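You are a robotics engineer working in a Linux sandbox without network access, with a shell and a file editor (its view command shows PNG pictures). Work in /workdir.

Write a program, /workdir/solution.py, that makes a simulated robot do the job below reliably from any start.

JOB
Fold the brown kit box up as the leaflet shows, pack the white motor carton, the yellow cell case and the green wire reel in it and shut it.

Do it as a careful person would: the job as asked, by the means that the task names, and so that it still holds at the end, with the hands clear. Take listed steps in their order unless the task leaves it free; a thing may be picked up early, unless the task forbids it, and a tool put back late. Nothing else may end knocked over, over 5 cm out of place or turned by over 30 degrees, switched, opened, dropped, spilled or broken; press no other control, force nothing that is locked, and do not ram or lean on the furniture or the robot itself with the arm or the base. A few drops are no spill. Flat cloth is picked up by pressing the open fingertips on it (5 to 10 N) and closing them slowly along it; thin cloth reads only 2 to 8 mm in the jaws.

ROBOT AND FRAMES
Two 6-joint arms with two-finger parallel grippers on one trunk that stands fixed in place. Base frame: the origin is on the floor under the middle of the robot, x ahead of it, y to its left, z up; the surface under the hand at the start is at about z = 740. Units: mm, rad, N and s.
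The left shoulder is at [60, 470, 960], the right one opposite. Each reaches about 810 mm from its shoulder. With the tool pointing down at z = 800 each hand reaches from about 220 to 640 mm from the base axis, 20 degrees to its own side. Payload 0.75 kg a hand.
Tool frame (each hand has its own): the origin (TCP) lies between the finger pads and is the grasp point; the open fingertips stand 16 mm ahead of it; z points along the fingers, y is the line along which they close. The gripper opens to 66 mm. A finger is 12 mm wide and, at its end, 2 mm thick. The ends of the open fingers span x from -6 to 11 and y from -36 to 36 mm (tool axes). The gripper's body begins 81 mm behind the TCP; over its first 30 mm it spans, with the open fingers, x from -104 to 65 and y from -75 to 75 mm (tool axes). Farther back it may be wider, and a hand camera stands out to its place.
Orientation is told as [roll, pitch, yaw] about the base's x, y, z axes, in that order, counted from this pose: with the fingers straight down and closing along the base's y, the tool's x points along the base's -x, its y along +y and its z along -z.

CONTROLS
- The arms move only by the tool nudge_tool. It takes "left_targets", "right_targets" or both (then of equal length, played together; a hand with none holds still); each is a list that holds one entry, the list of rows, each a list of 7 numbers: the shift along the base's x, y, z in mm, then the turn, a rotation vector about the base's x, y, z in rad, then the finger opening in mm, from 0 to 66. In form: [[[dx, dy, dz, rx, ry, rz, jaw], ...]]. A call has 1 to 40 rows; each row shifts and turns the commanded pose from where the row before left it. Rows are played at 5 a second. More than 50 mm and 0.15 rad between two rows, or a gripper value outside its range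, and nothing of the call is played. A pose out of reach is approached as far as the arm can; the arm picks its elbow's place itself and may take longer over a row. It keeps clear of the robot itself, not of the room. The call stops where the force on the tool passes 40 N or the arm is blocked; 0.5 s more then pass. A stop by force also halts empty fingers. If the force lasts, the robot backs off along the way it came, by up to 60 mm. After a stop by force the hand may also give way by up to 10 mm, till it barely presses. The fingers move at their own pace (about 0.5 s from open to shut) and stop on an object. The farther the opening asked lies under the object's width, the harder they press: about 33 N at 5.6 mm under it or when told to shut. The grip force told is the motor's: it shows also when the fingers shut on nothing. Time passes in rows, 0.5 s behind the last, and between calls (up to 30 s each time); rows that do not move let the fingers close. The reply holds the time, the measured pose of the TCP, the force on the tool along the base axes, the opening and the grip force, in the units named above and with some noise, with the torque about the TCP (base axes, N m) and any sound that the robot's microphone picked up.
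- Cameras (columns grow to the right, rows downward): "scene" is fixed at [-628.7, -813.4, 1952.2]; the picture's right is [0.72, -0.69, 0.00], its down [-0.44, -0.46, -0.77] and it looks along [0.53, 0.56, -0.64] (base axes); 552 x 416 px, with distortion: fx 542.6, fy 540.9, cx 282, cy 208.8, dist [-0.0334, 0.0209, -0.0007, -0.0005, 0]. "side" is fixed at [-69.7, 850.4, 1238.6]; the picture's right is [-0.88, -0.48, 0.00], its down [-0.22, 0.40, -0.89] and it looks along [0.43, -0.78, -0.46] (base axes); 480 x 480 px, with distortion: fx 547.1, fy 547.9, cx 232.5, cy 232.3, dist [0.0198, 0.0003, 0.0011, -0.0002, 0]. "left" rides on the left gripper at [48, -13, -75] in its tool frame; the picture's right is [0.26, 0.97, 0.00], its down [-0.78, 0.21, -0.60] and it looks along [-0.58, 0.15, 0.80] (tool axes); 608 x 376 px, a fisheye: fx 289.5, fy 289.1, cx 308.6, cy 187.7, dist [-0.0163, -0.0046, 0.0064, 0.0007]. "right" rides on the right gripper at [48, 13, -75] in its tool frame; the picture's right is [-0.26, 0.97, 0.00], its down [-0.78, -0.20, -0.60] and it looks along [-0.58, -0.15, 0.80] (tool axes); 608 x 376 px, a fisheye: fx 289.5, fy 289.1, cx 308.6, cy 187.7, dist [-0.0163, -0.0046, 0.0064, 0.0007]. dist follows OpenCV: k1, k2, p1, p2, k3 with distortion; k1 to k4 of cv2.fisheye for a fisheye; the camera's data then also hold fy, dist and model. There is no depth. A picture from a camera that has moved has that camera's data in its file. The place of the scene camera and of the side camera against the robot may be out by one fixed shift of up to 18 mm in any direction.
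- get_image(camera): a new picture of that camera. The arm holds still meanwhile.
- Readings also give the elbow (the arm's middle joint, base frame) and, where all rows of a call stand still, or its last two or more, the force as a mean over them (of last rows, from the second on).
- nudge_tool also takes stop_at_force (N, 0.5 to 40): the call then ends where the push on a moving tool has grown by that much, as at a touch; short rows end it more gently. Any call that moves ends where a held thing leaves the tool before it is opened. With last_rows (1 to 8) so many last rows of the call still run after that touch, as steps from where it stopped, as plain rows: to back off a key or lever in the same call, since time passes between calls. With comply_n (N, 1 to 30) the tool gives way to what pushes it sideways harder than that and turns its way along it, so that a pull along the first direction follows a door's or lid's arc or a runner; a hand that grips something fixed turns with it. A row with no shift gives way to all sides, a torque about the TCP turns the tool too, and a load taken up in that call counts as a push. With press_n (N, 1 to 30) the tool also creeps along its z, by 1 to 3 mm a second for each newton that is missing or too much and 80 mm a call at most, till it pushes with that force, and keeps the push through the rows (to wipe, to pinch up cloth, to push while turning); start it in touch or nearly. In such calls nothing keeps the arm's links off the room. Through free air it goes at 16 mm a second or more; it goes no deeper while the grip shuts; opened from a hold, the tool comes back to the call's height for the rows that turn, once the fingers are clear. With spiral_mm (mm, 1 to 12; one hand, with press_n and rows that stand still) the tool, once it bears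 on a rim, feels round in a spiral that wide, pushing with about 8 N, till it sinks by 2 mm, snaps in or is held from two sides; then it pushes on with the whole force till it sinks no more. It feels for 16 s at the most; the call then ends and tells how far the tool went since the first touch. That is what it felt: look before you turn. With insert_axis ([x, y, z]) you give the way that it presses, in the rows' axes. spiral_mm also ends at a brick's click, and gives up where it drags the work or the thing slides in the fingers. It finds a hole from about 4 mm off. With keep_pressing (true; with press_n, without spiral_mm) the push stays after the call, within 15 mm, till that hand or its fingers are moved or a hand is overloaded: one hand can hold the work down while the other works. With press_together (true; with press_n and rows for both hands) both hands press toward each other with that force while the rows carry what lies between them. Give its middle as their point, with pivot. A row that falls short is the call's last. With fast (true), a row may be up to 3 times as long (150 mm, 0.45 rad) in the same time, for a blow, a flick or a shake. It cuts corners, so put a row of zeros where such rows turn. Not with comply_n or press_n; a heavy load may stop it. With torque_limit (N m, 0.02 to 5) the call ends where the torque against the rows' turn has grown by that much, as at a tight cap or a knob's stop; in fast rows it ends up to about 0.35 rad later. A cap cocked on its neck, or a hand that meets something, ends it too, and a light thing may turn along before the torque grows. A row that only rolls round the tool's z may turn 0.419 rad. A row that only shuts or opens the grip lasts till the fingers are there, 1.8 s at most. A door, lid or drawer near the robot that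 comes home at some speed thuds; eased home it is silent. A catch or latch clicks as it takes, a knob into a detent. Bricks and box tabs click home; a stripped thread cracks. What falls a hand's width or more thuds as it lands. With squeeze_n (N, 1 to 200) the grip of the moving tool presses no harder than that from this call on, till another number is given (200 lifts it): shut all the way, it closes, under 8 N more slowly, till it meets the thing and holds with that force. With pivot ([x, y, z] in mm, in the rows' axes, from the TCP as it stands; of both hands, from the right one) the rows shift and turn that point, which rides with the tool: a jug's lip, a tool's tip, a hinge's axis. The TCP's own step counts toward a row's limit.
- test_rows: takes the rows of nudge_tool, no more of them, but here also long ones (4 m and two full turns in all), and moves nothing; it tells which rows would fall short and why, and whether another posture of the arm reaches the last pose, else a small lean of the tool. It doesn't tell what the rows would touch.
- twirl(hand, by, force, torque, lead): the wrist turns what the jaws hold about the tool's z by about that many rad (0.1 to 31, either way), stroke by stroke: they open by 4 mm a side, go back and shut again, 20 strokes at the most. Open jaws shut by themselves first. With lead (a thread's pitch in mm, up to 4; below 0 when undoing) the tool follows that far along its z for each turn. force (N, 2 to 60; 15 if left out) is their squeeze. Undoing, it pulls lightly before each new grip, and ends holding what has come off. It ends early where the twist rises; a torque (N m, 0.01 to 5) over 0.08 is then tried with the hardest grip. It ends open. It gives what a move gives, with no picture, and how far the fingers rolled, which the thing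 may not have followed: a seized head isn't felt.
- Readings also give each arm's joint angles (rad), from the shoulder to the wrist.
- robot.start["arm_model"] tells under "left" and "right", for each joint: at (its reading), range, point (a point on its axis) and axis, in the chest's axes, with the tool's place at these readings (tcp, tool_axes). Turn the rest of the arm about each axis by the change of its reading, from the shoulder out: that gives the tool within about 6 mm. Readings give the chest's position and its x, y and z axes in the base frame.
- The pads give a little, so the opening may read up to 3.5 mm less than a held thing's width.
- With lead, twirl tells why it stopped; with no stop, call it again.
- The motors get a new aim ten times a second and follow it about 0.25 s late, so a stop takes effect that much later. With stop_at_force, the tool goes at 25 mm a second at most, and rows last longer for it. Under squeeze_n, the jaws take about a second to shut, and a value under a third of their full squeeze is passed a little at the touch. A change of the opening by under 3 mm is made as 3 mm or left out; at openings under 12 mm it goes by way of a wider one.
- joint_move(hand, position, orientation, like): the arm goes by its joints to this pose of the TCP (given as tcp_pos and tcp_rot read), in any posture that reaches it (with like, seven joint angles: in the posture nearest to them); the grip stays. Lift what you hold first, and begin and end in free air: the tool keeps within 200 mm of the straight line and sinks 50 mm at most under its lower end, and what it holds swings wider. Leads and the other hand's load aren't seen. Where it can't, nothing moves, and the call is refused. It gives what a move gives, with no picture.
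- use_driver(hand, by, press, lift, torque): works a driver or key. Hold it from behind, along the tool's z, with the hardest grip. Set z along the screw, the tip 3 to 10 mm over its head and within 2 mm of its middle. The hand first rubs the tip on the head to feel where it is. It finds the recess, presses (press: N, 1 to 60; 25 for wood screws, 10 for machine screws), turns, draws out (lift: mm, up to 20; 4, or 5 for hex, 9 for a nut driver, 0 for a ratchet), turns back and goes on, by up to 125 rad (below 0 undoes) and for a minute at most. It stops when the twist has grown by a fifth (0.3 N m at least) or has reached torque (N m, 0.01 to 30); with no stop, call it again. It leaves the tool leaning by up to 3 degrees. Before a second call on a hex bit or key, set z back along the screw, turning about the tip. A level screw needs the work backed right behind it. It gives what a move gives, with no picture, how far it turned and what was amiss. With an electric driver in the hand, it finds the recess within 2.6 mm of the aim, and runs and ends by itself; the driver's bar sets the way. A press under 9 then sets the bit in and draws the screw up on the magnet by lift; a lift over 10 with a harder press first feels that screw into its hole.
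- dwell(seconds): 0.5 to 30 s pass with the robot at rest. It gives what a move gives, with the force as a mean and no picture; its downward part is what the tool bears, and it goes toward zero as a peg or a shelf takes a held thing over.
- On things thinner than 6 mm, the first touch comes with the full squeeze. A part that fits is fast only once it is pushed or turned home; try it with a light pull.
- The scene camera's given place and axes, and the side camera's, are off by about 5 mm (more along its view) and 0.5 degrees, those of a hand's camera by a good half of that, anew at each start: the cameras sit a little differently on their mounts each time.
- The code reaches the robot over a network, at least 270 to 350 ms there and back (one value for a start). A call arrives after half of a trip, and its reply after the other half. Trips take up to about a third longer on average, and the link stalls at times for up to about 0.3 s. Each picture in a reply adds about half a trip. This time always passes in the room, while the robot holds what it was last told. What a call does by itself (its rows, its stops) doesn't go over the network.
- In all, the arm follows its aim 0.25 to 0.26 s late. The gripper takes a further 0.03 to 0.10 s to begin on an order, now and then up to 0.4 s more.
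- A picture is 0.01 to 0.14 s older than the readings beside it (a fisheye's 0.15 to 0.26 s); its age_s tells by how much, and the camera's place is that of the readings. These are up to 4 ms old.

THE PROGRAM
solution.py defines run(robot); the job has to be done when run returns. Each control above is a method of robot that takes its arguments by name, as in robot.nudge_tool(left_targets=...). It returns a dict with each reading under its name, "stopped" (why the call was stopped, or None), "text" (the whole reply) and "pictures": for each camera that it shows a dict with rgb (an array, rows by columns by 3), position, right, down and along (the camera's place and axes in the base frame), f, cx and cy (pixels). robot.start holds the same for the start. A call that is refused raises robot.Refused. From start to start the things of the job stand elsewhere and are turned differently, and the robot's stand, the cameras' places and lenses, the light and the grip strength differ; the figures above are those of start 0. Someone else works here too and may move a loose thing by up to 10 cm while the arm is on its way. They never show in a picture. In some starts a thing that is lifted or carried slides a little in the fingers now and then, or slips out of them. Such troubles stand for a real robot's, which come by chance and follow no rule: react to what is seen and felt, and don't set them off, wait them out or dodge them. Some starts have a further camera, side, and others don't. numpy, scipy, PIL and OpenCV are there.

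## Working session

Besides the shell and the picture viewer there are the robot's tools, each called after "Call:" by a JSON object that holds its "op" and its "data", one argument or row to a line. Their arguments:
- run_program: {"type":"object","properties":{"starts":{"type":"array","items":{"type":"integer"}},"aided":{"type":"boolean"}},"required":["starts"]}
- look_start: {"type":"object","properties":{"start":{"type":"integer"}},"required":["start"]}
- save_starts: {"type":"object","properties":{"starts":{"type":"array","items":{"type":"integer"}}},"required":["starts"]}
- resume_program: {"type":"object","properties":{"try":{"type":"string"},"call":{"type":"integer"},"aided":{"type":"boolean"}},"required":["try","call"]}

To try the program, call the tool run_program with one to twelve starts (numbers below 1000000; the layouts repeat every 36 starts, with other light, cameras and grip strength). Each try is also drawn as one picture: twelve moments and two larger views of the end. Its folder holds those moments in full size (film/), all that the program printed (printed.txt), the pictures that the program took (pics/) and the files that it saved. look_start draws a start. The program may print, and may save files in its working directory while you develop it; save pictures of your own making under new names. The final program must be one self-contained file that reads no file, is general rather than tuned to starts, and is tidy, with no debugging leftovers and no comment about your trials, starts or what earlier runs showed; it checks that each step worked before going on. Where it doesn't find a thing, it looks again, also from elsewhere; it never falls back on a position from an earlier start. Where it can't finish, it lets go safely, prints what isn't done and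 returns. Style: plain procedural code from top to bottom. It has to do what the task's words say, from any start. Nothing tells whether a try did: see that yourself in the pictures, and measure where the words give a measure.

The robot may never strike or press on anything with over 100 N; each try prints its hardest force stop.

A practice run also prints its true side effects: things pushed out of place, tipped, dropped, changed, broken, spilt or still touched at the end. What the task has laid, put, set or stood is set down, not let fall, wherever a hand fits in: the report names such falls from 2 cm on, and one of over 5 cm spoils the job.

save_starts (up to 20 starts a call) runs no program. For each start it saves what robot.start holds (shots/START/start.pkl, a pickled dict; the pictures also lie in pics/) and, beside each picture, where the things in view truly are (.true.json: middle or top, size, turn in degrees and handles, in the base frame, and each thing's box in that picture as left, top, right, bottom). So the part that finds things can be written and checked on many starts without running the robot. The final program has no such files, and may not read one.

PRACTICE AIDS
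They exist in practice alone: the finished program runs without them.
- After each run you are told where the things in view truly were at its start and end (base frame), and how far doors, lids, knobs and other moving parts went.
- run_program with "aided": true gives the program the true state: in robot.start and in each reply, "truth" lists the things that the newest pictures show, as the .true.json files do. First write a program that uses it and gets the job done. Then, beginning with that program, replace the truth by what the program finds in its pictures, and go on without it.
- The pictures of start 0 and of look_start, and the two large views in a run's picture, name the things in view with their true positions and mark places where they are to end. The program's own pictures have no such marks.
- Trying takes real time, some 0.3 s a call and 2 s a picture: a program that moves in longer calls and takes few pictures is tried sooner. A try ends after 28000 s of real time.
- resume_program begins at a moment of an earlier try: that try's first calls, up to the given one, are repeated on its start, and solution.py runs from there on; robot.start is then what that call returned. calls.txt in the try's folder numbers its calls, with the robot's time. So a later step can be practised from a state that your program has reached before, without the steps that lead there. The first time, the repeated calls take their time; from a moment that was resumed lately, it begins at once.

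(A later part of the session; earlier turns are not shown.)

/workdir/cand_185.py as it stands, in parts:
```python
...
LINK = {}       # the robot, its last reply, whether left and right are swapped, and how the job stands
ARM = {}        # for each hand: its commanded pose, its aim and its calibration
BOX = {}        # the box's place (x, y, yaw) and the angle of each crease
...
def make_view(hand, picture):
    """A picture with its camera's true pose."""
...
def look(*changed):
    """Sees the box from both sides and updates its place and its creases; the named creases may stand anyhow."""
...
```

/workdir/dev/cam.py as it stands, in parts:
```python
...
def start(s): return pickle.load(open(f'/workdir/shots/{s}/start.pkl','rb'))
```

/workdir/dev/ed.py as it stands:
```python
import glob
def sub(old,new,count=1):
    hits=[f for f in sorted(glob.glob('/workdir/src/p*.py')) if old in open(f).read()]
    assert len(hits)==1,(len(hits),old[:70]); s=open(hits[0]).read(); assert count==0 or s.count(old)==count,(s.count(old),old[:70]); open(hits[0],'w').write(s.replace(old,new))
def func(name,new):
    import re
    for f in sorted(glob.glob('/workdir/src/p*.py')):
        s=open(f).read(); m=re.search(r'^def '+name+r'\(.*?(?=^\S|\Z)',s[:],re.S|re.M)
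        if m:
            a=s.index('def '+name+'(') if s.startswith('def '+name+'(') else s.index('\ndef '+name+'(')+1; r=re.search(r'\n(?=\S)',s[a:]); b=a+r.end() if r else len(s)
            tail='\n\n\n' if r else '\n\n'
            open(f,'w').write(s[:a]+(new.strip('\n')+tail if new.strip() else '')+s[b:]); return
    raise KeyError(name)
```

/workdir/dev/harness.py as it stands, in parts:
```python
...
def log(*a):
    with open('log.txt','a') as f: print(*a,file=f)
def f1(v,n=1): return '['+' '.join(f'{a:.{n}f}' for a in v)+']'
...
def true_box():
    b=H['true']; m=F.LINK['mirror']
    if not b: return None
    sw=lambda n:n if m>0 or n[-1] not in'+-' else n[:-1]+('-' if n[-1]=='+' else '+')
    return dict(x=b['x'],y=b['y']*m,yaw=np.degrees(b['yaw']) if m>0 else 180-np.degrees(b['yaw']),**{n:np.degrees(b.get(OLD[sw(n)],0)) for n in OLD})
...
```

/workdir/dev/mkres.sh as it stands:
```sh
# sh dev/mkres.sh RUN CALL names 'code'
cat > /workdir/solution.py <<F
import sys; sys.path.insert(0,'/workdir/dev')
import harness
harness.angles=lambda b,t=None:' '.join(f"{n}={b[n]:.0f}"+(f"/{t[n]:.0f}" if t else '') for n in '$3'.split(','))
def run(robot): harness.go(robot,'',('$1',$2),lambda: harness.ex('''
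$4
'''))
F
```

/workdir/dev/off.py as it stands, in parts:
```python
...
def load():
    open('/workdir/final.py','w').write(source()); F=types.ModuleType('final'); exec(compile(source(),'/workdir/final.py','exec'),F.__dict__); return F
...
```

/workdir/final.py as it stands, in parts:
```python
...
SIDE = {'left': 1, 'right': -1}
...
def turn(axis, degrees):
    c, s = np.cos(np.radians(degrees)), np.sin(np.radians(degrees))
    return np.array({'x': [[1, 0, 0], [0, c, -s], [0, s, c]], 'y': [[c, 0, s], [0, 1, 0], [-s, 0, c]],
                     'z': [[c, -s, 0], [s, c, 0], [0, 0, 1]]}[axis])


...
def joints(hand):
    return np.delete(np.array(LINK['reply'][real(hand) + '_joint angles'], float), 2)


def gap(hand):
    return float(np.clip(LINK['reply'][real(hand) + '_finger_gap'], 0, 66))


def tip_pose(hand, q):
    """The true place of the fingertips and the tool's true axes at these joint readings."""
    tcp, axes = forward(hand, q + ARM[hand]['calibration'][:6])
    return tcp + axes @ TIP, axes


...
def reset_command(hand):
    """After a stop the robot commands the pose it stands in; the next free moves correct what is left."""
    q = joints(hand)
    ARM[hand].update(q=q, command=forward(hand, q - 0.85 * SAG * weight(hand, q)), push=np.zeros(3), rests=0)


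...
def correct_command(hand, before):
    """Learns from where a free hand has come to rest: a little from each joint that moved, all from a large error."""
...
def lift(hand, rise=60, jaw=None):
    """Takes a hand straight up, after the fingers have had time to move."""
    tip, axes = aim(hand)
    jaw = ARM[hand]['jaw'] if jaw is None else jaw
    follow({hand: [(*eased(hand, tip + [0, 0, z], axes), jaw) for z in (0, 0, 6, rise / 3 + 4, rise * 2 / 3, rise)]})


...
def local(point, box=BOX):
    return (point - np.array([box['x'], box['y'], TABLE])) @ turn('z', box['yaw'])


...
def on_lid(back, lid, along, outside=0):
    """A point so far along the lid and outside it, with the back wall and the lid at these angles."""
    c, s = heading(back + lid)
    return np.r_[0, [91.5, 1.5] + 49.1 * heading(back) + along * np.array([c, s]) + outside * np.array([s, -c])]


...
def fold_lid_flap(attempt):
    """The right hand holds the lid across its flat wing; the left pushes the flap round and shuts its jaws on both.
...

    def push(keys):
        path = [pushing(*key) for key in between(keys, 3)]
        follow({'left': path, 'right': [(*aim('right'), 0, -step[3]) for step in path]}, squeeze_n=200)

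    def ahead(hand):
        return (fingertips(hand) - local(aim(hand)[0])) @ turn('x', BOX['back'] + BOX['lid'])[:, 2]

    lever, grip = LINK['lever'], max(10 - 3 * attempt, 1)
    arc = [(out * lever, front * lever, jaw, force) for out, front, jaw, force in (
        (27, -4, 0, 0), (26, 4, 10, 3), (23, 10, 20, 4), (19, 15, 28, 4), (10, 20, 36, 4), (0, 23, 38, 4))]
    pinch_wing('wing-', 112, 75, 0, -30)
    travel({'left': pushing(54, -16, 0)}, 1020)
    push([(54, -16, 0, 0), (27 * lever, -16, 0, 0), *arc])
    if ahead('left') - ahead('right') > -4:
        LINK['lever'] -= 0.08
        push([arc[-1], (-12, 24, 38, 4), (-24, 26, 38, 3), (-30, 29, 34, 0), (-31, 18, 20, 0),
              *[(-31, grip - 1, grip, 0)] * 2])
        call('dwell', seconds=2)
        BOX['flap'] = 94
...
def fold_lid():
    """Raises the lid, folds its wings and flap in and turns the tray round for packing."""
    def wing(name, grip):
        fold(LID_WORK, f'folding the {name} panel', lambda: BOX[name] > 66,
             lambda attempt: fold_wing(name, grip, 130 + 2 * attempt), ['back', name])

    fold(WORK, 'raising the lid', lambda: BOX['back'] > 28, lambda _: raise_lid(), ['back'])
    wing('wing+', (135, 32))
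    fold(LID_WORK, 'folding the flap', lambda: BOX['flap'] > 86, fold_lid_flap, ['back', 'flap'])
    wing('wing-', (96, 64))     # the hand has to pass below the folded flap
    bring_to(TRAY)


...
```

```bash
cd /workdir; sed -n '/^def cut_blank/,/^def edge_marks/p' cand_185.py; cat > /tmp/recon.py <<'E'
import sys,pickle,json,glob; sys.path.insert(0,'/workdir/dev')
import numpy as np, off
from PIL import Image
F=off.load()
rec=pickle.load(open('/workdir/runs/186_start152/rec.pkl','rb'))
marks=[x for x in rec if x['kind']=='mark']; x=[m for m in marks if m['n']==586][-1]; st=x['st']
class R: pass
r=R(); r.start=pickle.load(open(glob.glob('/workdir/shots/*/start.pkl')[0],'rb'))
F.LINK.update(robot=r,reply=x['r'],heard='',packed=False,pressed=False,lever=1,mirror=st['mirror']); F.ARM.update(st['ARM']); F.BOX.update(st['BOX']); F.LINK['seen']=st['seen']
for h in F.SIDE: F.ARM[h]['brightest']=marks[0]['bright'][h]
fs=[f for f in sorted(glob.glob('/workdir/runs/185_start152/pics/*.png')) if int(f.split('/')[-1][:3])>=456]
it=iter(fs); used=[]
def take(hand):
    f=next(it); assert hand in f; p=json.load(open(f[:-3]+'json')); p['rgb']=np.array(Image.open(f).convert('RGB')); used.append(f[-14:-4]); return F.make_view(hand,p)
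F.take_picture=take; F.travel=lambda *a,**k:None
def show(): print(used[-1],' '.join(f"{k}={F.BOX[k]:.1f}" for k in ('x','y','yaw','back','lid','flap','wing+','wing-')),flush=True)
F.BOX.update(back=45,lid=15,**{'wing+':75}); F.look('back','wing+'); show()
for a in range(4):
    F.BOX['back']+=5
    if a: F.BOX['flap']=94
    F.look('back','flap'); show()
    if a<3: F.BOX.update(F.LID_WORK); F.look('back'); show()
E
python /tmp/recon.py
```

```text
def cut_blank():
    """For each panel: parent, hinge point, hinge axis, outline, and its edges (o free, h hinge, c cut, - unused)."""
    panels = {
        'base': (None, None, None, [(86.5, -91.5), (86.5, 91.5), (-86.5, 91.5), (-86.5, -91.5)], '----'),
        'front': ('base', (0, -91.5), (-1, 0), [(87.5, -91.5), (-87.5, -91.5), (-87.5, -140.5), (87.5, -140.5)],
                  'hc-c'),
        'top': ('front', (0, -140.5), (-1, 0), [(83, -140.5), (-83, -140.5), (-83, -147.4), (83, -147.4)], '----'),
        'inner': ('top', (0, -147.4), (-1, 0),
                  [(83, -147.4), (-83, -147.4), (-80, -193), (-64, -193), (-63, -196), (-31, -196), (-30, -193),
                   (30, -193), (31, -196), (63, -196), (64, -193), (80, -193)], '-oo-o-o-o-oo'),
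        'back': ('base', (0, 91.5), (1, 0), [(-87.5, 91.5), (87.5, 91.5), (87.5, 140.6), (-87.5, 140.6)], 'hc-c'),
        'lid': ('back', (0, 140.6), (1, 0), [(-82, 140.2), (82, 140.2), (82, 313.5), (-82, 313.5)], 'h---'),
        'flap': ('lid', (0, 313.5), (1, 0), [(-76, 313.5), (76, 313.5), (66, 353.7), (-66, 353.7)], 'hooo')}
    for s, end in ((1, '+'), (-1, '-')):
        for name, parent, point, axis, outline, edges in (
                ('side', 'base', (86.5, 0), (0, -1), [(86.5, 88), (86.5, -88), (135.5, -88), (135.5, 88)], 'h-o-'),
                ('front ear', 'side' + end, (0, -88), (-1, 0),
                 [(133.5, -87.3), (89.5, -87.3), (89.5, -147.5), (122.5, -147.5), (133.5, -127)], 'hcooo'),
                ('back ear', 'side' + end, (0, 88), (1, 0),
                 [(89.5, 88), (134, 88), (134, 126), (122.5, 144.5), (89.5, 144.5)], 'hoooc'),
                ('wing', 'lid', (82, 0), (0, -1),
                 [(82, 304), (82, 147), (95, 151), (110.5, 167.5), (122.5, 190), (122.5, 293)], 'h-oooo')):
            outline = [(s * x, y) for x, y in outline]
            if s < 0:
                outline, edges = outline[1::-1] + outline[:1:-1], edges[0] + edges[:0:-1]
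            panels[name + end] = (parent, (s * point[0], point[1]), (axis[0], s * axis[1]), outline, edges)
    return panels


def edge_marks():
/461_right x=421.9 y=-13.4 yaw=116.1 back=41.4 lid=15.6 flap=0.0 wing+=70.0 wing-=0.6
/493_right x=427.2 y=-13.2 yaw=115.5 back=41.7 lid=16.4 flap=40.6 wing+=70.7 wing-=1.7
/510_right x=420.4 y=-12.4 yaw=116.2 back=41.1 lid=16.3 flap=40.6 wing+=69.7 wing-=-1.1
/544_right x=432.4 y=-20.8 yaw=113.2 back=40.9 lid=15.0 flap=33.6 wing+=70.3 wing-=0.1
/561_right x=420.9 y=-13.0 yaw=116.2 back=42.2 lid=12.8 flap=33.6 wing+=68.4 wing-=-0.5
/593_right x=431.3 y=-17.4 yaw=114.2 back=41.6 lid=16.1 flap=29.1 wing+=70.9 wing-=1.3
/610_right x=421.0 y=-12.2 yaw=116.4 back=42.1 lid=12.6 flap=29.1 wing+=69.0 wing-=-0.4
/642_right x=433.7 y=-21.6 yaw=113.4 back=40.8 lid=17.3 flap=28.7 wing+=70.7 wing-=0.5
```

```bash
cd /workdir; cat > /tmp/x6.py <<'E'
LINK['reply']={**LINK['reply'],**LINK['robot'].start}
for h in SIDE: reset_command(h)
for h in SIDE: lift(h,5); correct_command(h,joints(h))
BOX.update(x=420.4,y=-12.4,yaw=116.2,back=41.1,lid=16.3,flap=40.6); LINK['lever']=1.14
_one=LINK['robot'].get_image
def gi(camera):
    r=_one(camera); t=true_box(); o=H['off']; b={**t,'x':t['x']+o[0],'y':t['y']+o[1]}; R=turn('x',t['back']+t['lid'])
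    out=[]
    for h in SIDE:
        p,A=tip_pose(h,joints(h)); q=(local(p,b)-on_lid(t['back'],t['lid'],0))@R-[0,173,0]; out.append(f1(q+[0,0,gap(h)/2*(h=='left')]))
    log('         tips',*out); return r
LINK['robot'].get_image=gi
H['cam']='scene'; H['split']=3
fold_lid_flap(1)
E
sh dev/mkres.sh 186 586 back,lid,flap "exec(open('/tmp/x6.py').read())"
```

```text
(no output)
```

Call:
{"op": "resume_program", "data": {
  "try": "185_start152",
  "call": 463,
  "aided": true
}}

```text
start 152: the program ran to its end; ended at 980 s after 72 calls; force stops 0; side effects: none; picture: runs/189_start152/film.png
truly, at the start (base frame, mm): brown kit box middle [441.0, 72.0, 741.0], turned 174.0 degrees; white motor carton middle [570.0, 294.0, 755.0], turned 59.0 degrees; brown kit box inside top [441.0, 70.0, 743.0], turned 174.0 degrees; yellow cell case middle [561.0, -455.0, 751.0], turned -21.0 degrees; green wire reel middle [534.0, 426.0, 754.0], turned -53.0 degrees; brown kit box right back ear middle [319.0, -32.0, 741.0], turned to 0.0 degrees (shut 90.0, open 0.0); brown kit box right lid wing middle [317.0, -147.0, 741.0], turned to 0.0 degrees (shut 90.0, open 0.0); brown kit box back wall middle [429.0, -44.0, 741.0], turned to -0.0 degrees (shut 90.0, open 0.0); brown kit box lid middle [418.0, -154.0, 741.0], turned to 0.0 degrees (shut 90.0, open 0.0); brown kit box right side middle [330.0, 83.0, 741.0], turned to 0.0 degrees (shut 90.0, open 0.0); brown kit box right front ear middle [343.0, 200.0, 741.0], turned to -0.0 degrees (shut 90.0, open 0.0); brown kit box lid flap middle [407.0, -260.0, 741.0], turned to 0.0 degrees (shut 90.0, open 0.0); brown kit box left back ear middle [540.0, -55.0, 741.0], turned to 0.0 degrees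 (shut 90.0, open 0.0); brown kit box left lid wing middle [518.0, -168.0, 741.0], turned to 0.0 degrees (shut 90.0, open 0.0); brown kit box wall top middle [456.0, 215.0, 741.0], turned to -0.0 degrees (shut 90.0, open 0.0); brown kit box front wall middle [453.0, 188.0, 741.0], turned to -0.0 degrees (shut 90.0, open 0.0)
truly, at the end (base frame, mm): brown kit box middle [433.0, -16.0, 741.0], turned 114.0 degrees; white motor carton middle [437.0, 370.0, 755.0], turned 0.0 degrees; brown kit box inside top [432.0, -17.0, 743.0], turned 114.0 degrees; yellow cell case middle [561.0, -455.0, 751.0], turned -21.0 degrees; green wire reel middle [534.0, 426.0, 754.0], turned -53.0 degrees; brown kit box left lid wing middle [317.0, -180.0, 851.0], turned to 0.1 degrees (shut 90.0, open 0.0); brown kit box lid flap middle [237.0, -106.0, 943.0], turned to 33.1 degrees (shut 90.0, open 0.0); brown kit box lid middle [276.0, -88.0, 848.0], turned to 17.8 degrees (shut 90.0, open 0.0); brown kit box left back ear middle [376.0, -106.0, 765.0], turned to 88.5 degrees (shut 90.0, open 0.0); brown kit box right lid wing middle [253.0, -2.0, 861.0], turned to 72.6 degrees (shut 90.0, open 0.0); brown kit box back wall middle [333.0, -62.0, 758.0], turned to 41.5 degrees (shut 90.0, open 0.0); brown kit box left side middle [469.0, -94.0, 766.0], turned to 91.3 degrees (shut 90.0, open 0.0); brown kit box right back ear middle [328.0, 0.0, 766.0], turned to 87.7 degrees (shut 90.0, open 0.0); brown kit box wall top middle [514.0, 20.0, 791.0], turned to 85.9 degrees (shut 90.0, open 0.0); brown kit box right side middle [398.0, 62.0, 766.0], turned to 90.9 degrees (shut 90.0, open 0.0); brown kit box inner wall middle [510.0, 19.0, 767.0], turned to 93.3 degrees (shut 90.0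, open 0.0)
truly, parts that move: brown kit box right back ear turns from 90 (shut) to 0 (open) degrees: 0 at the start, 0 to 88 on the way, 87.7 at the end; brown kit box right lid wing turns from 90 (shut) to 0 (open) degrees: 0 at the start, 0 to 72.7 on the way, 72.6 at the end; brown kit box back wall turns from 90 (shut) to 0 (open) degrees: -0 at the start, -0 to 45.4 on the way, 41.5 at the end; brown kit box lid turns from 90 (shut) to 0 (open) degrees: 0 at the start, 0 to 19.8 on the way, 17.8 at the end; brown kit box right side turns from 90 (shut) to 0 (open) degrees: 0 at the start, 0 to 91 on the way, 90.9 at the end; brown kit box right front ear turns from 90 (shut) to 0 (open) degrees: -0 at the start, -0 to -0 on the way, -0 at the end; brown kit box lid flap turns from 90 (shut) to 0 (open) degrees: 0 at the start, 0 to 79.1 on the way, 33.1 at the end; brown kit box left back ear turns from 90 (shut) to 0 (open) degrees: 0 at the start, 0 to 88.7 on the way, 88.5 at the end
```

```bash
cd /workdir; cp cand_185.py solution.py; grep -v " go " $(ls -d runs/* | tail -1)/log.txt | sed 's/r\[[^]]*\]//g; s/d\[[^]]*\]//g' | cut -c1-135 | head -66
```

```text
test says every row is in reach
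588 <module>:2 l [277.4 -127.9 270.5]   F[2 3 -3] g66.0  
590 <module>:2 r [-225.1 122.2 269.5]   F[1 3 -5] g65.6  
594 pinch_wing:1206 r [-107.8 188.2 127.1]   F[-2 -7 -6] g65.6  
         tips [272.6 -110.3 379.4] [-109.5 -62.1 1.7]
      row 3 [422.1 -12.3 116.2] back=40 lid=17 flap=41
596 pinch_wing:1206 r [-52.6 188.2 129.1]   F[-1 -6 -6] g65.6  
         tips [273.1 -110.6 379.9] [-54.3 -60.4 2.8]
      row 6 [422.1 -12.3 116.2] back=40 lid=17 flap=41
598 pinch_wing:1206 r [-52.2 178.6 136.3]   F[-0 2 -6] g35.4  
         tips [273.1 -110.6 379.9] [-53.9 -59.5 14.7]
      row 9 [422.1 -12.3 116.2] back=40 lid=17 flap=41
600 pinch_wing:1206 r [-52.3 177.5 137.4]   F[0 1 0] g2.0  
         tips [272.8 -82.0 369.1] [-53.8 -58.8 1.9]
      row 12 [423.2 -11.7 116.2] back=44 lid=18 flap=41
602 pinch_wing:1206 r [-52.3 177.5 137.5]   F[1 -1 0] g2.0  
         tips [272.9 -81.9 368.7] [-54.0 -58.8 1.9]
      row 15 [423.2 -11.6 116.2] back=44 lid=18 flap=41
607 push:1240 l [-43.4 233.7 211.6]   F[-15 6 0] g0.0 | r [-51.6 177.0 138.8]   F[0 -1 0] g2.0  
         tips [-45.0 33.6 -12.6] [-53.1 -57.4 2.6]
      row 3 [424.3 -11.4 116.2] back=44 lid=17 flap=41
609 push:1240 l [-43.4 224.3 216.6]   F[-14 4 -0] g0.0 | r [-51.7 176.3 138.9]   F[-0 -1 -4] g2.0  
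         tips [-45.0 33.6 -1.7] [-53.2 -57.6 3.4]
      row 6 [424.3 -11.3 116.2] back=44 lid=17 flap=41
611 push:1240 l [-45.9 211.4 220.5]   F[-13 6 0] g9.9 | r [-51.7 178.9 138.2]   F[1 1 1] g2.0  
         tips [-47.6 29.3 17.1] [-53.6 -58.5 2.1]
      row 9 [420.5 -11.5 116.5] back=45 lid=17 flap=42
613 push:1240 l [-46.4 206.5 220.5]   F[-13 5 0] g19.4 | r [-50.8 180.9 138.1]   F[0 2 2] g2.0  
         tips [-48.6 26.2 27.4] [-53.3 -58.6 1.8]
      row 12 [417.9 -11.4 116.8] back=45 lid=17 flap=55
615 push:1240 l [-46.1 198.8 216.0]   F[-11 4 -0] g27.5 | r [-49.8 181.8 138.9]   F[-1 2 2] g2.0  
         tips [-48.9 18.4 38.2] [-53.0 -57.4 2.4]
      row 15 [416.2 -8.8 117.5] back=45 lid=17 flap=41
617 push:1240 l [-43.6 196.7 204.0]   F[-9 3 2] g36.7 | r [-49.8 179.9 139.8]   F[1 0 -3] g2.0  
         tips [-47.1 7.7 38.0] [-53.5 -56.5 3.4]
      row 18 [418.5 -8.2 117.2] back=45 lid=16 flap=41
619 push:1240 l [-43.4 194.0 195.3]   F[-7 1 1] g39.1 | r [-51.6 177.3 141.7]   F[1 2 -2] g2.0  
         tips [-45.8 0.7 39.9] [-54.2 -53.9 7.3]
      row 21 [423.7 -7.6 117.0] back=44 lid=15 flap=41
622 push:1240 l [-41.7 194.8 175.1]   F[-2 0 3] g39.1 | r [-51.7 174.4 143.7]   F[-0 -1 -4] g2.0  
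         tips [-44.1 -15.3 27.2] [-54.2 -52.7 9.1]
      row 3 [426.4 -7.9 116.6] back=44 lid=15 flap=41
624 push:1240 l [-31.9 193.2 165.9]   F[-13 4 -1] g39.1 | r [-52.3 172.4 143.4]   F[0 -1 -0] g2.0  
         tips [-33.3 -22.7 22.3] [-53.7 -52.8 9.0]
      row 6 [430.1 -9.1 116.0] back=44 lid=15 flap=37
626 push:1240 l [-26.9 182.6 170.3]   F[-11 4 -2] g33.0 | r [-53.3 173.9 139.3]   F[-0 1 2] g2.0  
         tips [-27.2 -25.6 27.9] [-53.6 -57.0 4.1]
      row 9 [428.5 -11.9 115.8] back=45 lid=16 flap=37
628 push:1240 l [-25.7 185.0 165.1]   F[-0 -1 3] g20.4 | r [-53.4 174.7 138.5]   F[1 1 2] g2.0  
         tips [-25.7 -29.6 15.5] [-53.3 -58.0 1.9]
      row 12 [427.8 -13.0 115.7] back=45 lid=16 flap=36
630 push:1240 l [-26.2 191.9 165.7]   F[4 -1 3] g7.1 | r [-54.2 173.8 137.4]   F[-0 1 3] g2.0  
         tips [-25.4 -23.6 3.2] [-52.8 -57.6 2.5]
      row 15 [434.2 -16.5 114.3] back=44 lid=17 flap=16
632 push:1240 l [-26.2 191.8 165.2]   F[4 0 2] g7.1 | r [-54.1 173.9 137.2]   F[0 2 3] g2.0  
         tips [-25.2 -24.0 3.1] [-52.6 -57.6 2.3]
      row 18 [434.1 -16.3 114.4] back=44 lid=17 flap=16
636 fold_lid_flap:1262 l [-25.4 185.5 165.6]   F[-9 4 -2] g23.8  
         tips [-24.4 -26.8 17.6] [-52.8 -58.2 2.2]
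      row 3 [433.8 -16.5 114.3] back=43 lid=18 flap=29
638 fold_lid_flap:1262 l [-27.2 180.4 170.0]   F[-11 4 -1] g47.6  
         tips [-26.0 -25.5 35.9] [-52.7 -58.0 2.0]
      row 6 [433.8 -16.5 114.3] back=43 lid=18 flap=30
640 fold_lid_flap:1262 l [-27.6 178.5 172.9]   F[11 -4 -1] g66.0  
         tips [-26.7 -23.9 47.6] [-53.0 -58.2 1.8]
      row 9 [433.7 -17.0 114.1] back=43 lid=18 flap=33
```

```bash
cd /workdir; cat > /tmp/fl.py <<'E'
import sys,glob,re,numpy as np
def nums(s): return np.array([float(v) for v in s.split()])
for d in sorted(glob.glob('/workdir/runs/1[3-8]*'),key=lambda s:int(s.split('/')[-1].split('_')[0])):
    try: L=open(d+'/log.txt').read().split('\n')
    except Exception: continue
    s=''; prev=''; split=any(l.startswith('      row') for l in L); n=0
    for l in L:
        w=l.split()
        if len(w)>2 and w[1].startswith('pinch_wing'): n=0
        if len(w)>2 and w[1].startswith('push:') and '| r' in l:
            n+=1
            if n==(7 if split else 1):
                m=re.findall(r'([lr]) \[([^]]*)\] d\[([^]]*)\]',l); a=[nums(x[2])@[0,-np.sin(1.08),np.cos(1.08)] for x in m]
                s+=f' diff {a[0]-a[1]:+.1f}'+('(split)' if split else '')
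        if len(w)>2 and w[1]=='LOOK' and "'flap')" in l:
            m=re.search(r' flap=(\S+)',l); s+=' -> '+(m.group(1) if m else '0')+';'
    if 'diff' in s: print(d.split('/')[-1],s)
E
python /tmp/fl.py
```

```text
157_start118  diff -11.6 -> 33/33; diff +4.8 -> 97/100;
160_start140  diff -6.0 -> 35/32; diff +1.8 -> 98/100;
186_start152  diff +0.9 -> 95/96;
187_start152  diff -3.3(split) -> 93/99;
189_start152  diff +2.7(split)
```

```bash
cd /workdir; for d in runs/14[0-9]_* runs/15[0-7]_* runs/160_start140; do [ -f $d/log.txt ] && grep -qE "fold_lid_flap" $d/log.txt && { echo "== $d"; grep -v " go " $d/log.txt | grep -E "fold_lid_flap|push:|'flap'\)" | grep -E "\| r|LOOK" | sed 's/r\[[^]]*\]//g; s/front=.*back=/back=/; s/side+.*//' | cut -c1-150 | head -9; }; done 2>/dev/null | head -120
```

```text
== runs/140_start14
567 fold_lid_flap:1214 l [-27.7 188.9 170.4] d[-1.7 3.8 5.0]  F[4 -2 2] g10.6 | r [-51.8 174.5 139.9] d[0.2 -1.1 3.2]  F[0 3 3] g2.3  
588 LOOK ('back', 'flap') [432.0 -10.9 115.3] err [-9.4 -2.0 0.0] back=41/42 lid=19/17 flap=91/96 
== runs/140_start17
423 fold_lid_flap:1214 l [-27.2 188.0 170.2] d[-1.2 1.3 5.4]  F[6 -2 3] g10.4 | r [-51.3 176.2 138.3] d[0.7 -0.5 2.1]  F[0 1 1] g1.9  
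444 LOOK ('back', 'flap') [427.3 -14.2 115.7] err [-6.1 1.9 0.2] back=41/42 lid=19/18 flap=91/96 
== runs/140_start2
435 fold_lid_flap:1214 l [-27.7 191.7 168.2] d[-1.7 2.9 4.0]  F[8 -2 1] g10.3 | r [-51.4 177.9 135.8] d[0.6 -0.2 -0.0]  F[1 2 1] g1.8  
456 LOOK ('back', 'flap') [426.1 -5.4 116.8] err [-1.6 -5.1 -0.7] back=41/42 lid=19/17 flap=90/95 
== runs/140_start20
553 fold_lid_flap:1214 l [-27.4 188.5 166.9] d[-1.4 0.3 2.6]  F[3 -2 -0] g10.6 | r [-51.6 177.4 138.6] d[0.4 -0.4 2.7]  F[1 -0 -1] g1.9 stopped in row
555 fold_lid_flap:1214 l [-27.5 188.8 166.3] d[-1.5 0.6 2.0]  F[-13 4 -2] g10.3 | r [-50.9 177.6 137.1] d[1.1 -0.2 1.3]  F[1 -1 4] g1.9  
576 LOOK ('back', 'flap') [421.0 -14.5 116.1] err [4.1 2.5 0.1] back=42/41 lid=17/18 flap=94/98 
== runs/140_start28
468 fold_lid_flap:1214 l [-27.4 192.6 168.5] d[-1.4 3.0 4.7]  F[-3 2 0] g6.8 | r [-51.7 177.3 138.5] d[0.3 -1.5 3.1]  F[0 -1 0] g1.8 stopped in row 37
470 fold_lid_flap:1214 l [-27.3 192.5 166.8] d[-1.3 2.9 3.1]  F[-0 0 4] g10.2 | r [-51.6 178.9 135.7] d[0.4 0.1 0.2]  F[3 -3 3] g1.8  
491 LOOK ('back', 'flap') [423.9 -5.9 116.7] err [-1.5 -7.3 -1.0] back=41/39 lid=14/16 flap=94/94 
== runs/140_start33
474 fold_lid_flap:1214 l [-25.8 195.6 165.6] d[0.2 2.1 3.6]  F[-2 1 1] g10.7 | r [-52.1 181.2 135.3] d[-0.1 -0.4 1.2]  F[1 -1 -0] g2.1 stopped in row 
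476 fold_lid_flap:1214 l [-25.7 195.1 164.7] d[0.3 1.5 2.7]  F[11 -1 3] g10.5 | r [-52.1 181.3 135.1] d[-0.1 -0.3 0.9]  F[-2 -3 -7] g2.1  
497 LOOK ('back', 'flap') [431.9 -16.2 115.4] err [-1.4 3.8 0.3] back=39/42 lid=20/17 flap=91/97 
== runs/140_start35
507 fold_lid_flap:1214 l [-27.0 189.5 169.6] d[-1.0 3.3 4.7]  F[-0 -0 -1] g6.6 | r [-51.8 175.1 139.2] d[0.2 -1.3 2.9]  F[1 0 1] g2.0 stopped in row 3
509 fold_lid_flap:1214 l [-27.0 189.0 168.4] d[-1.0 2.8 3.5]  F[-4 4 5] g10.1 | r [-52.0 176.6 136.6] d[0.0 0.2 0.3]  F[1 -3 3] g2.0  
530 LOOK ('back', 'flap') [430.9 -8.3 115.8] err [-8.6 -3.0 -0.1] back=41/39 lid=15/17 flap=95/96 
== runs/140_start5
542 fold_lid_flap:1214 l [-27.8 192.2 169.4] d[-1.8 3.1 5.3]  F[10 -3 1] g10.6 | r [-52.3 177.0 137.4] d[-0.3 -1.4 1.7]  F[0 1 2] g1.9  
563 LOOK ('back', 'flap') [421.3 -14.2 115.3] err [-0.0 -0.3 0.2] back=41/42 lid=18/17 flap=91/95 
== runs/142_start74
423 fold_lid_flap:1214 l [-28.0 191.7 170.4] d[-2.0 4.1 5.7]  F[4 -1 -0] g11.5 | r [-51.5 176.8 138.6] d[0.5 -0.5 2.4]  F[-0 -1 1] g2.0 stopped in row
425 fold_lid_flap:1214 l [-27.4 190.4 166.4] d[-1.4 2.8 1.7]  F[-7 4 3] g11.8 | r [-51.8 176.9 136.3] d[0.2 -0.4 0.1]  F[5 -7 5] g2.0  
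446 LOOK ('back', 'flap') [429.4 -10.9 115.3] err [-3.0 -6.5 -0.8] back=41/39 lid=15/17 flap=97/98 
== runs/142_start76
448 fold_lid_flap:1214 l [-26.3 195.8 166.4] d[-0.3 3.2 4.0]  F[9 -2 3] g9.0 | r [-54.0 177.5 136.8] d[-2.0 -3.6 2.4]  F[-1 -0 -1] g1.9  
469 LOOK ('back', 'flap') [437.0 -12.9 114.7] err [-4.0 -3.3 -0.6] back=41/41 lid=17/16 flap=30/29 
== runs/142_start79
505 fold_lid_flap:1214 l [-26.6 188.9 168.3] d[-0.6 2.2 3.4]  F[6 -1 1] g10.3 | r [-52.7 174.2 139.8] d[-0.7 -2.4 3.4]  F[-0 -1 2] g1.8  
526 LOOK ('back', 'flap') [429.6 -19.0 114.2] err [-3.3 -1.4 0.1] back=41/41 lid=18/17 flap=26/27 
== runs/142_start80
447 fold_lid_flap:1214 l [-25.3 190.7 163.8] d[0.7 2.9 -0.8]  F[4 -2 -0] g10.5 | r [-52.4 174.9 138.3] d[-0.4 -2.5 2.1]  F[-0 2 -0] g1.9 stopped in ro
449 fold_lid_flap:1214 l [-26.1 190.4 164.7] d[-0.1 2.6 0.2]  F[-7 4 0] g10.4 | r [-52.4 176.7 137.0] d[-0.4 -0.7 0.9]  F[1 -4 2] g1.9  
470 LOOK ('back', 'flap') [434.3 -17.8 113.3] err [-1.8 -0.4 0.1] back=41/39 lid=14/16 flap=30/29 
== runs/143_start76
449 fold_lid_flap:1214 l [-43.1 243.5 211.7] d[-17.1 50.8 49.4]  F[-14 6 -0] g0.0 | r [-52.5 180.6 136.1] d[-0.5 -0.5 1.7]  F[0 -0 1] g1.9  
451 fold_lid_flap:1214 l [-43.3 236.8 207.4] d[-17.3 44.2 45.1]  F[-15 7 0] g0.0 | r [-52.5 179.9 136.4] d[-0.5 -1.1 2.0]  F[-0 -0 0] g1.9  
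453 fold_lid_flap:1214 l [-43.5 233.2 210.3] d[-17.5 40.6 47.9]  F[-14 7 -2] g0.0 | r [-52.5 179.5 136.6] d[-0.5 -1.5 2.2]  F[-0 -2 -3] g1.9  
455 fold_lid_flap:1214 l [-43.1 229.4 211.7] d[-17.1 36.8 49.3]  F[-8 7 -4] g6.2 | r [-52.5 179.7 137.1] d[-0.5 -1.3 2.7]  F[1 -3 1] g1.9  
457 fold_lid_flap:1214 l [-43.8 224.2 213.0] d[-17.8 31.5 50.7]  F[-11 9 -3] g13.0 | r [-52.4 180.8 137.0] d[-0.4 -0.2 2.7]  F[-2 -4 2] g1.9  
459 fold_lid_flap:1214 l [-44.3 220.3 213.0] d[-18.3 27.7 50.6]  F[-14 11 -1] g19.2 | r [-52.4 180.8 137.0] d[-0.4 -0.2 2.7]  F[1 -6 1] g1.9  
461 fold_lid_flap:1214 l [-43.9 216.6 211.9] d[-17.9 23.9 49.5]  F[-10 10 0] g24.8 | r [-51.6 181.3 137.5] d[0.4 0.2 3.1]  F[-1 -3 -1] g2.2  
463 fold_lid_flap:1214 l [-45.2 207.7 210.9] d[-19.2 15.0 48.6]  F[-9 6 2] g32.5 | r [-50.4 184.2 136.9] d[1.6 3.1 2.5]  F[-1 -1 -3] g1.9  
465 fold_lid_flap:1214 l [-43.9 200.0 201.9] d[-17.9 7.4 39.6]  F[-9 4 0] g42.5 | r [-48.9 184.5 137.8] d[3.1 3.4 3.4]  F[-1 -0 -4] g1.9  
== runs/144_start76
467 fold_lid_flap:1214 l [-42.7 243.7 210.3] d[-16.7 51.1 48.0]  F[-13 6 0] g0.0 | r [-52.5 179.5 137.8] d[-0.5 -1.6 3.4]  F[-1 -1 -4] g1.9  
469 fold_lid_flap:1214 l [-43.9 236.8 205.4] d[-17.9 44.2 43.1]  F[-14 7 -0] g0.0 | r [-52.5 179.5 137.8] d[-0.5 -1.6 3.4]  F[-1 -1 -3] g1.9  
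471 fold_lid_flap:1214 l [-43.4 233.1 208.3] d[-17.4 40.5 46.0]  F[-14 8 0] g0.0 | r [-52.5 179.3 137.9] d[-0.5 -1.8 3.5]  F[1 -2 -3] g1.9  
473 fold_lid_flap:1214 l [-43.9 229.0 211.2] d[-17.9 36.3 48.9]  F[-15 10 -2] g6.2 | r [-53.2 179.0 137.8] d[-1.2 -2.0 3.4]  F[1 -3 1] g1.9  
475 fold_lid_flap:1214 l [-44.3 223.0 212.4] d[-18.3 30.4 50.1]  F[-14 11 -0] g13.0 | r [-52.4 179.4 138.3] d[-0.4 -1.6 3.9]  F[-1 -6 2] g1.9  
477 fold_lid_flap:1214 l [-43.5 223.1 210.7] d[-17.5 30.4 48.4]  F[-13 11 -1] g19.5 | r [-52.4 180.3 137.9] d[-0.4 -0.8 3.5]  F[-0 -5 1] g2.2  
479 fold_lid_flap:1214 l [-43.5 222.1 211.6] d[-17.5 29.4 49.3]  F[-10 9 -1] g24.8 | r [-51.6 180.9 138.3] d[0.4 -0.2 3.9]  F[1 -6 1] g2.2  
481 fold_lid_flap:1214 l [-43.4 217.9 209.4] d[-17.4 25.3 47.0]  F[-11 9 2] g30.4 | r [-52.2 181.0 138.5] d[-0.2 -0.0 4.1]  F[-1 -4 -3] g2.2  
483 fold_lid_flap:1214 l [-45.2 212.2 205.8] d[-19.2 19.6 43.4]  F[-8 7 3] g35.3 | r [-52.2 180.6 138.6] d[-0.2 -0.4 4.3]  F[-1 -4 -2] g1.9  
== runs/145_start79
505 fold_lid_flap:1214 l [-26.6 189.8 169.9] d[-0.6 3.1 5.0]  F[8 -4 3] g13.8 | r [-51.7 175.3 139.7] d[0.3 -1.3 3.4]  F[-0 -0 1] g1.8  
526 LOOK ('back', 'flap') [426.1 -15.9 115.3] err [-2.9 -1.1 0.1] back=40/41 lid=19/17 flap=91/94
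== runs/146_start80
447 fold_lid_flap:1214 l [-26.3 190.2 164.2] d[-0.3 2.4 -0.3]  F[1 -0 0] g11.1 | r [-52.2 175.4 139.0] d[-0.2 -2.0 2.9]  F[1 1 0] g1.9 stopped in row 
449 fold_lid_flap:1214 l [-25.6 190.3 163.3] d[0.4 2.5 -1.2]  F[-11 4 0] g10.5 | r [-51.2 176.3 137.4] d[0.8 -1.2 1.3]  F[1 -5 4] g1.9  
470 LOOK ('back', 'flap') [428.9 -11.3 115.3] err [-1.9 -0.2 0.2] back=41/39 lid=14/17 flap=94/95
== runs/147_start76
448 fold_lid_flap:1214 l [-26.5 194.6 166.0] d[-0.5 1.9 3.7]  F[-5 1 -0] g9.9 | r [-52.9 179.3 136.9] d[-0.9 -1.7 2.6]  F[0 1 2] g1.9 stopped in row 3
450 fold_lid_flap:1214 l [-25.4 196.3 162.8] d[0.6 3.6 0.5]  F[5 0 4] g9.6 | r [-51.9 180.4 135.2] d[0.1 -0.7 0.8]  F[-0 -3 2] g1.9  
471 LOOK ('back', 'flap') [430.2 -7.8 115.9] err [-3.9 -3.0 -0.3] back=41/42 lid=18/17 flap=96/98
== runs/148_start74
423 fold_lid_flap:1214 l [-27.6 190.2 170.4] d[-1.6 2.6 5.7]  F[-2 0 0] g11.1 | r [-51.6 175.8 139.0] d[0.4 -1.5 2.7]  F[1 -0 1] g2.0 stopped in row 3
425 fold_lid_flap:1214 l [-27.7 192.6 167.7] d[-1.7 4.9 3.0]  F[-2 3 5] g10.8 | r [-51.7 177.2 136.7] d[0.3 -0.1 0.4]  F[2 -3 2] g2.0  
446 LOOK ('back', 'flap') [428.2 -9.8 115.5] err [-3.4 -6.4 -0.8] back=41/39 lid=14/16 flap=96/96
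== runs/154_start118
632 fold_lid_flap:1219 l [-30.3 205.0 183.5] d[-4.3 18.0 18.9]  F[4 5 9] g10.0 | r [-52.2 172.4 136.2] d[-0.2 -4.6 0.2]  F[3 -3 -2] g2.2  
653 LOOK ('back', 'flap') [444.7 -20.1 112.0] err [-5.8 0.1 0.3] back=40/38 lid=17/18 flap=86/19 
== runs/155_start118
632 fold_lid_flap:1221 l [-30.9 206.9 184.2] d[-4.9 19.9 19.6]  F[6 4 9] g9.6 | r [-52.3 172.8 135.6] d[-0.3 -4.2 -0.5]  F[3 -4 -3] g2.2  
== runs/156_start118
649 fold_lid_flap:1221 l [-44.3 236.9 214.6] d[-18.3 49.8 50.0]  F[-9 4 1] g0.0 | r [-51.5 174.1 140.3] d[0.5 -2.9 4.2]  F[-1 -2 -5] g1.9  
651 fold_lid_flap:1221 l [-43.0 227.6 209.1] d[-17.0 40.5 44.5]  F[-8 4 -2] g0.0 | r [-51.5 174.5 140.1] d[0.5 -2.5 4.0]  F[0 -1 -4] g1.9  
653 fold_lid_flap:1221 l [-42.5 223.5 212.3] d[-16.5 36.5 47.7]  F[-13 8 -1] g0.0 | r [-51.5 174.1 140.3] d[0.5 -2.9 4.2]  F[0 -3 -3] g2.2  
655 fold_lid_flap:1221 l [-43.1 220.3 214.4] d[-17.1 33.2 49.8]  F[-7 5 -2] g7.0 | r [-51.5 174.5 140.1] d[0.5 -2.5 4.0]  F[-0 -3 2] g2.2  
657 fold_lid_flap:1221 l [-44.1 217.6 216.2] d[-18.1 30.6 51.6]  F[-8 7 -2] g12.9 | r [-51.3 175.4 140.1] d[0.7 -1.6 4.0]  F[-1 -5 1] g2.2  
659 fold_lid_flap:1221 l [-44.3 214.0 215.2] d[-18.3 26.9 50.5]  F[-8 8 -1] g18.9 | r [-51.9 176.1 140.0] d[0.1 -0.9 4.0]  F[-0 -0 2] g2.6  
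661 fold_lid_flap:1221 l [-44.7 212.8 215.8] d[-18.7 25.8 51.2]  F[-11 10 2] g24.8 | r [-51.8 176.4 140.6] d[0.2 -0.6 4.5]  F[-2 -6 -1] g3.0  
663 fold_lid_flap:1221 l [-44.1 214.0 211.3] d[-18.1 27.0 46.7]  F[-8 8 5] g30.3 | r [-51.0 176.4 141.3] d[1.0 -0.6 5.2]  F[-0 -2 -0] g3.0  
665 fold_lid_flap:1221 l [-44.6 212.9 210.0] d[-18.6 25.9 45.4]  F[1 8 7] g35.1 | r [-51.0 175.4 141.7] d[1.0 -1.6 5.7]  F[-1 -6 -4] g3.0  
== runs/157_start118
632 push:1215 l [-44.3 209.8 197.1] d[-0.3 8.7 4.9]  F[-4 8 9] g38.5 | r [-52.2 173.0 141.8] d[-0.2 -4.0 5.8]  F[1 -4 -6] g2.6  
634 push:1215 l [-44.7 239.6 184.5] d[-0.7 -0.8 1.0]  F[11 -5 -0] g38.9 | r [-52.2 175.0 138.2] d[-0.2 -2.0 2.2]  F[-1 1 0] g1.9  
654 LOOK ('back', 'flap') [434.1 -15.3 114.3] err [-5.8 0.3 0.3] back=41/41 lid=19/17 flap=33/33 wing+=71/73 wing-=3/0
678 push:1215 l [-46.3 194.6 202.3] d[-2.3 -3.8 8.6]  F[-3 3 6] g38.9 | r [-51.6 176.1 139.8] d[0.4 -1.0 3.7]  F[1 -2 -6] g2.2  
680 push:1215 l [-27.7 190.7 166.6] d[-1.7 2.2 2.7]  F[-4 1 1] g6.3 | r [-52.2 175.9 138.0] d[-0.2 -1.2 1.9]  F[1 -0 0] g1.9 stopped in row 17 (left h
682 push:1215 l [-26.5 189.8 165.4] d[-0.5 1.3 1.4]  F[-11 4 -1] g11.5 | r [-51.4 177.1 136.1] d[0.6 0.1 0.0]  F[-1 -2 -1] g1.9  
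703 LOOK ('back', 'flap') [430.2 -15.5 114.7] err [-5.8 0.5 0.5] back=42/42 lid=17/17 flap=97/100 wing+=71/73 wing-=2/0
== runs/160_start140
1010 push:1215 l [-44.6 218.1 196.8] d[-0.6 7.3 8.9]  F[-9 9 4] g38.4 | r [-53.5 179.9 136.8] d[-1.5 -2.6 3.1]  F[0 -4 -8] g2.0  
1012 push:1215 l [-44.4 248.9 175.3] d[-0.4 -0.4 -0.9]  F[12 -7 -1] g38.6 | r [-53.5 180.4 136.1] d[-1.5 -2.1 2.4]  F[-2 2 1] g1.8  
1032 LOOK ('back', 'flap') [424.9 -9.5 116.4] err [-2.4 -1.5 -0.1] back=42/40 lid=14/16 flap=35/32 
1040 push:1215 l [-45.7 201.3 197.7] d[-1.7 -2.5 6.1]  F[-13 5 4] g38.8 | r [-50.7 178.9 139.6] d[1.3 -1.2 4.7]  F[1 -1 -5] g1.8  
1042 push:1215 l [-27.7 195.3 168.5] d[-1.7 2.6 6.2]  F[9 -2 2] g6.2 | r [-51.1 178.6 136.9] d[0.9 -1.5 2.0]  F[2 -0 0] g1.8  
1063 LOOK ('back', 'flap') [427.1 -8.8 116.3] err [-1.7 -0.7 0.1] back=40/41 lid=18/16 flap=98/100 
```

```bash
cd /workdir; cat > /tmp/e.py <<'E'
from ed import *
sub('''    lever, grip = LINK['lever'], max(10 - 3 * attempt, 1)
    arc = [(out * lever, front * lever, jaw, force) for out, front, jaw, force in (
        (27, -4, 0, 0), (26, 4, 10, 3), (23, 10, 20, 4), (19, 15, 28, 4), (10, 20, 36, 4), (0, 23, 38, 4))]
''','''    def resistance(out, front):
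        """The flap pushes back only beyond the angle it rests at; pushing sooner would carry the finger off it."""
        return np.interp(np.degrees(np.arctan2(front, out)) - np.clip(BOX['flap'], 0, 60), [-8, 8, 20], [0, 3, 4])

    lever, grip = LINK['lever'], max(10 - 3 * attempt, 1)
    arc = [(out * lever, front * lever, jaw, resistance(out, front))
           for out, front, jaw in ((27, -4, 0), (26, 4, 10), (23, 10, 20), (19, 15, 28), (10, 20, 36), (0, 23, 38))]
''')
sub("fold_lid_flap, ['back', 'flap'])","fold_lid_flap, ['back', 'flap'], 6)")
E
cd dev; PYTHONPATH=. python /tmp/e.py && python -c "import off; off.load()"; cd ..; awk 'length>120' final.py; sh dev/mkres.sh 186 586 back,lid,flap "exec(open('/tmp/x6.py').read())"; cat > /tmp/sh3.sh <<'E'
cd /workdir; grep -v " go " $(ls -d runs/* | tail -1)/log.txt | sed -n '/push:/,$p' | grep -E "tips|row|LOOK" | grep -v stopped | paste - - | sed 's/  */ /g' | cut -c1-135 | head -${1:-14}; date
E
```

```text
(no output)
```

Call:
{"op": "resume_program", "data": {
  "try": "185_start152",
  "call": 463,
  "aided": true
}}

```text
start 152: the program ran to its end; ended at 999 s after 93 calls; force stops 0; side effects: none; picture: runs/190_start152/film.png
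truly, at the start (base frame, mm): brown kit box middle [441.0, 72.0, 741.0], turned 174.0 degrees; white motor carton middle [570.0, 294.0, 755.0], turned 59.0 degrees; brown kit box inside top [441.0, 70.0, 743.0], turned 174.0 degrees; yellow cell case middle [561.0, -455.0, 751.0], turned -21.0 degrees; green wire reel middle [534.0, 426.0, 754.0], turned -53.0 degrees; brown kit box right back ear middle [319.0, -32.0, 741.0], turned to 0.0 degrees (shut 90.0, open 0.0); brown kit box right lid wing middle [317.0, -147.0, 741.0], turned to 0.0 degrees (shut 90.0, open 0.0); brown kit box back wall middle [429.0, -44.0, 741.0], turned to -0.0 degrees (shut 90.0, open 0.0); brown kit box lid middle [418.0, -154.0, 741.0], turned to 0.0 degrees (shut 90.0, open 0.0); brown kit box right side middle [330.0, 83.0, 741.0], turned to 0.0 degrees (shut 90.0, open 0.0); brown kit box right front ear middle [343.0, 200.0, 741.0], turned to -0.0 degrees (shut 90.0, open 0.0); brown kit box lid flap middle [407.0, -260.0, 741.0], turned to 0.0 degrees (shut 90.0, open 0.0); brown kit box left back ear middle [540.0, -55.0, 741.0], turned to 0.0 degrees (shut 90.0, open 0.0); brown kit box left lid wing middle [518.0, -168.0, 741.0], turned to 0.0 degrees (shut 90.0, open 0.0); brown kit box wall top middle [456.0, 215.0, 741.0], turned to -0.0 degrees (shut 90.0, open 0.0); brown kit box front wall middle [453.0, 188.0, 741.0], turned to -0.0 degrees (shut 90.0, open 0.0)
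truly, at the end (base frame, mm): brown kit box middle [427.0, -11.0, 741.0], turned 116.0 degrees; white motor carton middle [437.0, 370.0, 755.0], turned 0.0 degrees; brown kit box inside top [426.0, -12.0, 743.0], turned 116.0 degrees; yellow cell case middle [561.0, -455.0, 751.0], turned -21.0 degrees; green wire reel middle [534.0, 426.0, 754.0], turned -53.0 degrees; brown kit box left lid wing middle [314.0, -178.0, 851.0], turned to 0.1 degrees (shut 90.0, open 0.0); brown kit box lid flap middle [249.0, -97.0, 928.0], turned to 103.9 degrees (shut 90.0, open 0.0); brown kit box lid middle [272.0, -86.0, 848.0], turned to 17.8 degrees (shut 90.0, open 0.0); brown kit box left back ear middle [373.0, -103.0, 765.0], turned to 88.5 degrees (shut 90.0, open 0.0); brown kit box right lid wing middle [246.0, -1.0, 861.0], turned to 72.6 degrees (shut 90.0, open 0.0); brown kit box back wall middle [328.0, -59.0, 758.0], turned to 41.4 degrees (shut 90.0, open 0.0); brown kit box left side middle [465.0, -89.0, 766.0], turned to 91.3 degrees (shut 90.0, open 0.0); brown kit box right back ear middle [321.0, 3.0, 766.0], turned to 87.7 degrees (shut 90.0, open 0.0); brown kit box wall top middle [507.0, 27.0, 791.0], turned to 85.8 degrees (shut 90.0, open 0.0); brown kit box right side middle [390.0, 66.0, 766.0], turned to 90.9 degrees (shut 90.0, open 0.0); brown kit box inner wall middle [504.0, 25.0, 767.0], turned to 93.3 degrees (shut 90.0, open 0.0)
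truly, parts that move: brown kit box right back ear turns from 90 (shut) to 0 (open) degrees: 0 at the start, 0 to 87.9 on the way, 87.7 at the end; brown kit box right lid wing turns from 90 (shut) to 0 (open) degrees: 0 at the start, 0 to 72.7 on the way, 72.6 at the end; brown kit box back wall turns from 90 (shut) to 0 (open) degrees: -0 at the start, -0 to 45.7 on the way, 41.4 at the end; brown kit box lid turns from 90 (shut) to 0 (open) degrees: 0 at the start, 0 to 21.8 on the way, 17.8 at the end; brown kit box right side turns from 90 (shut) to 0 (open) degrees: 0 at the start, 0 to 91 on the way, 90.9 at the end; brown kit box right front ear turns from 90 (shut) to 0 (open) degrees: -0 at the start, -0 to -0 on the way, -0 at the end; brown kit box lid flap turns from 90 (shut) to 0 (open) degrees: 0 at the start, 0 to 172 on the way, 103.9 at the end; brown kit box left back ear turns from 90 (shut) to 0 (open) degrees: 0 at the start, 0 to 88.6 on the way, 88.5 at the end
```

```bash
cd /workdir; cp cand_185.py solution.py; sh /tmp/sh3.sh
```

```text
 tips [-45.5 33.8 -12.2] [-53.0 -58.0 2.2]	 row 3 [424.2 -11.8 116.1] back=44 lid=17 flap=41
 tips [-44.9 34.4 -1.0] [-53.1 -57.4 3.0]	 row 6 [424.4 -11.7 116.1] back=44 lid=17 flap=41
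 tips [-45.8 32.9 7.2] [-53.1 -57.4 3.6]	 row 9 [424.7 -11.6 116.1] back=44 lid=17 flap=41
 tips [-45.8 31.1 14.7] [-53.1 -57.2 3.7]	 row 12 [425.1 -11.5 116.1] back=44 lid=17 flap=41
 tips [-45.2 26.4 21.1] [-53.1 -57.0 4.0]	 row 15 [424.4 -11.7 116.1] back=44 lid=17 flap=49
 tips [-45.8 9.3 29.2] [-53.3 -58.2 2.2]	 row 18 [420.7 -12.1 116.4] back=46 lid=17 flap=79
 tips [-45.2 -0.4 33.2] [-53.3 -57.2 3.5]	 row 21 [420.7 -11.1 116.6] back=46 lid=16 flap=97
 tips [-45.3 -11.2 29.3] [-53.6 -54.3 7.2]	 row 3 [424.5 -8.4 116.7] back=44 lid=15 flap=126
 tips [-34.8 -17.8 27.0] [-53.1 -53.6 7.6]	 row 6 [426.3 -8.2 116.7] back=44 lid=15 flap=140
 tips [-28.7 -22.8 30.6] [-53.0 -58.9 1.9]	 row 9 [423.0 -11.9 116.4] back=46 lid=17 flap=128
 tips [-27.8 -24.4 14.5] [-53.2 -59.1 1.7]	 row 12 [424.8 -13.0 115.9] back=44 lid=18 flap=147
 tips [-33.7 -23.0 21.2] [-53.4 -59.3 1.1]	 row 3 [425.3 -13.7 115.4] back=44 lid=18 flap=136
 tips [-29.3 -24.2 31.6] [-53.2 -58.9 1.4]	 row 6 [424.8 -13.9 115.3] back=43 lid=19 flap=127
 tips [-28.9 -23.8 14.8] [-52.9 -58.8 1.3]	 row 9 [424.9 -14.7 115.0] back=42 lid=21 flap=147
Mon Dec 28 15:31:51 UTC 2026
```

```bash
cd /workdir; sh dev/mkres.sh 157 654 back,lid,flap "LINK['lever']=1.14; bring_to(LID_WORK,7); fold_lid_flap(1); look('back','flap')"
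```

```text
(no output)
```

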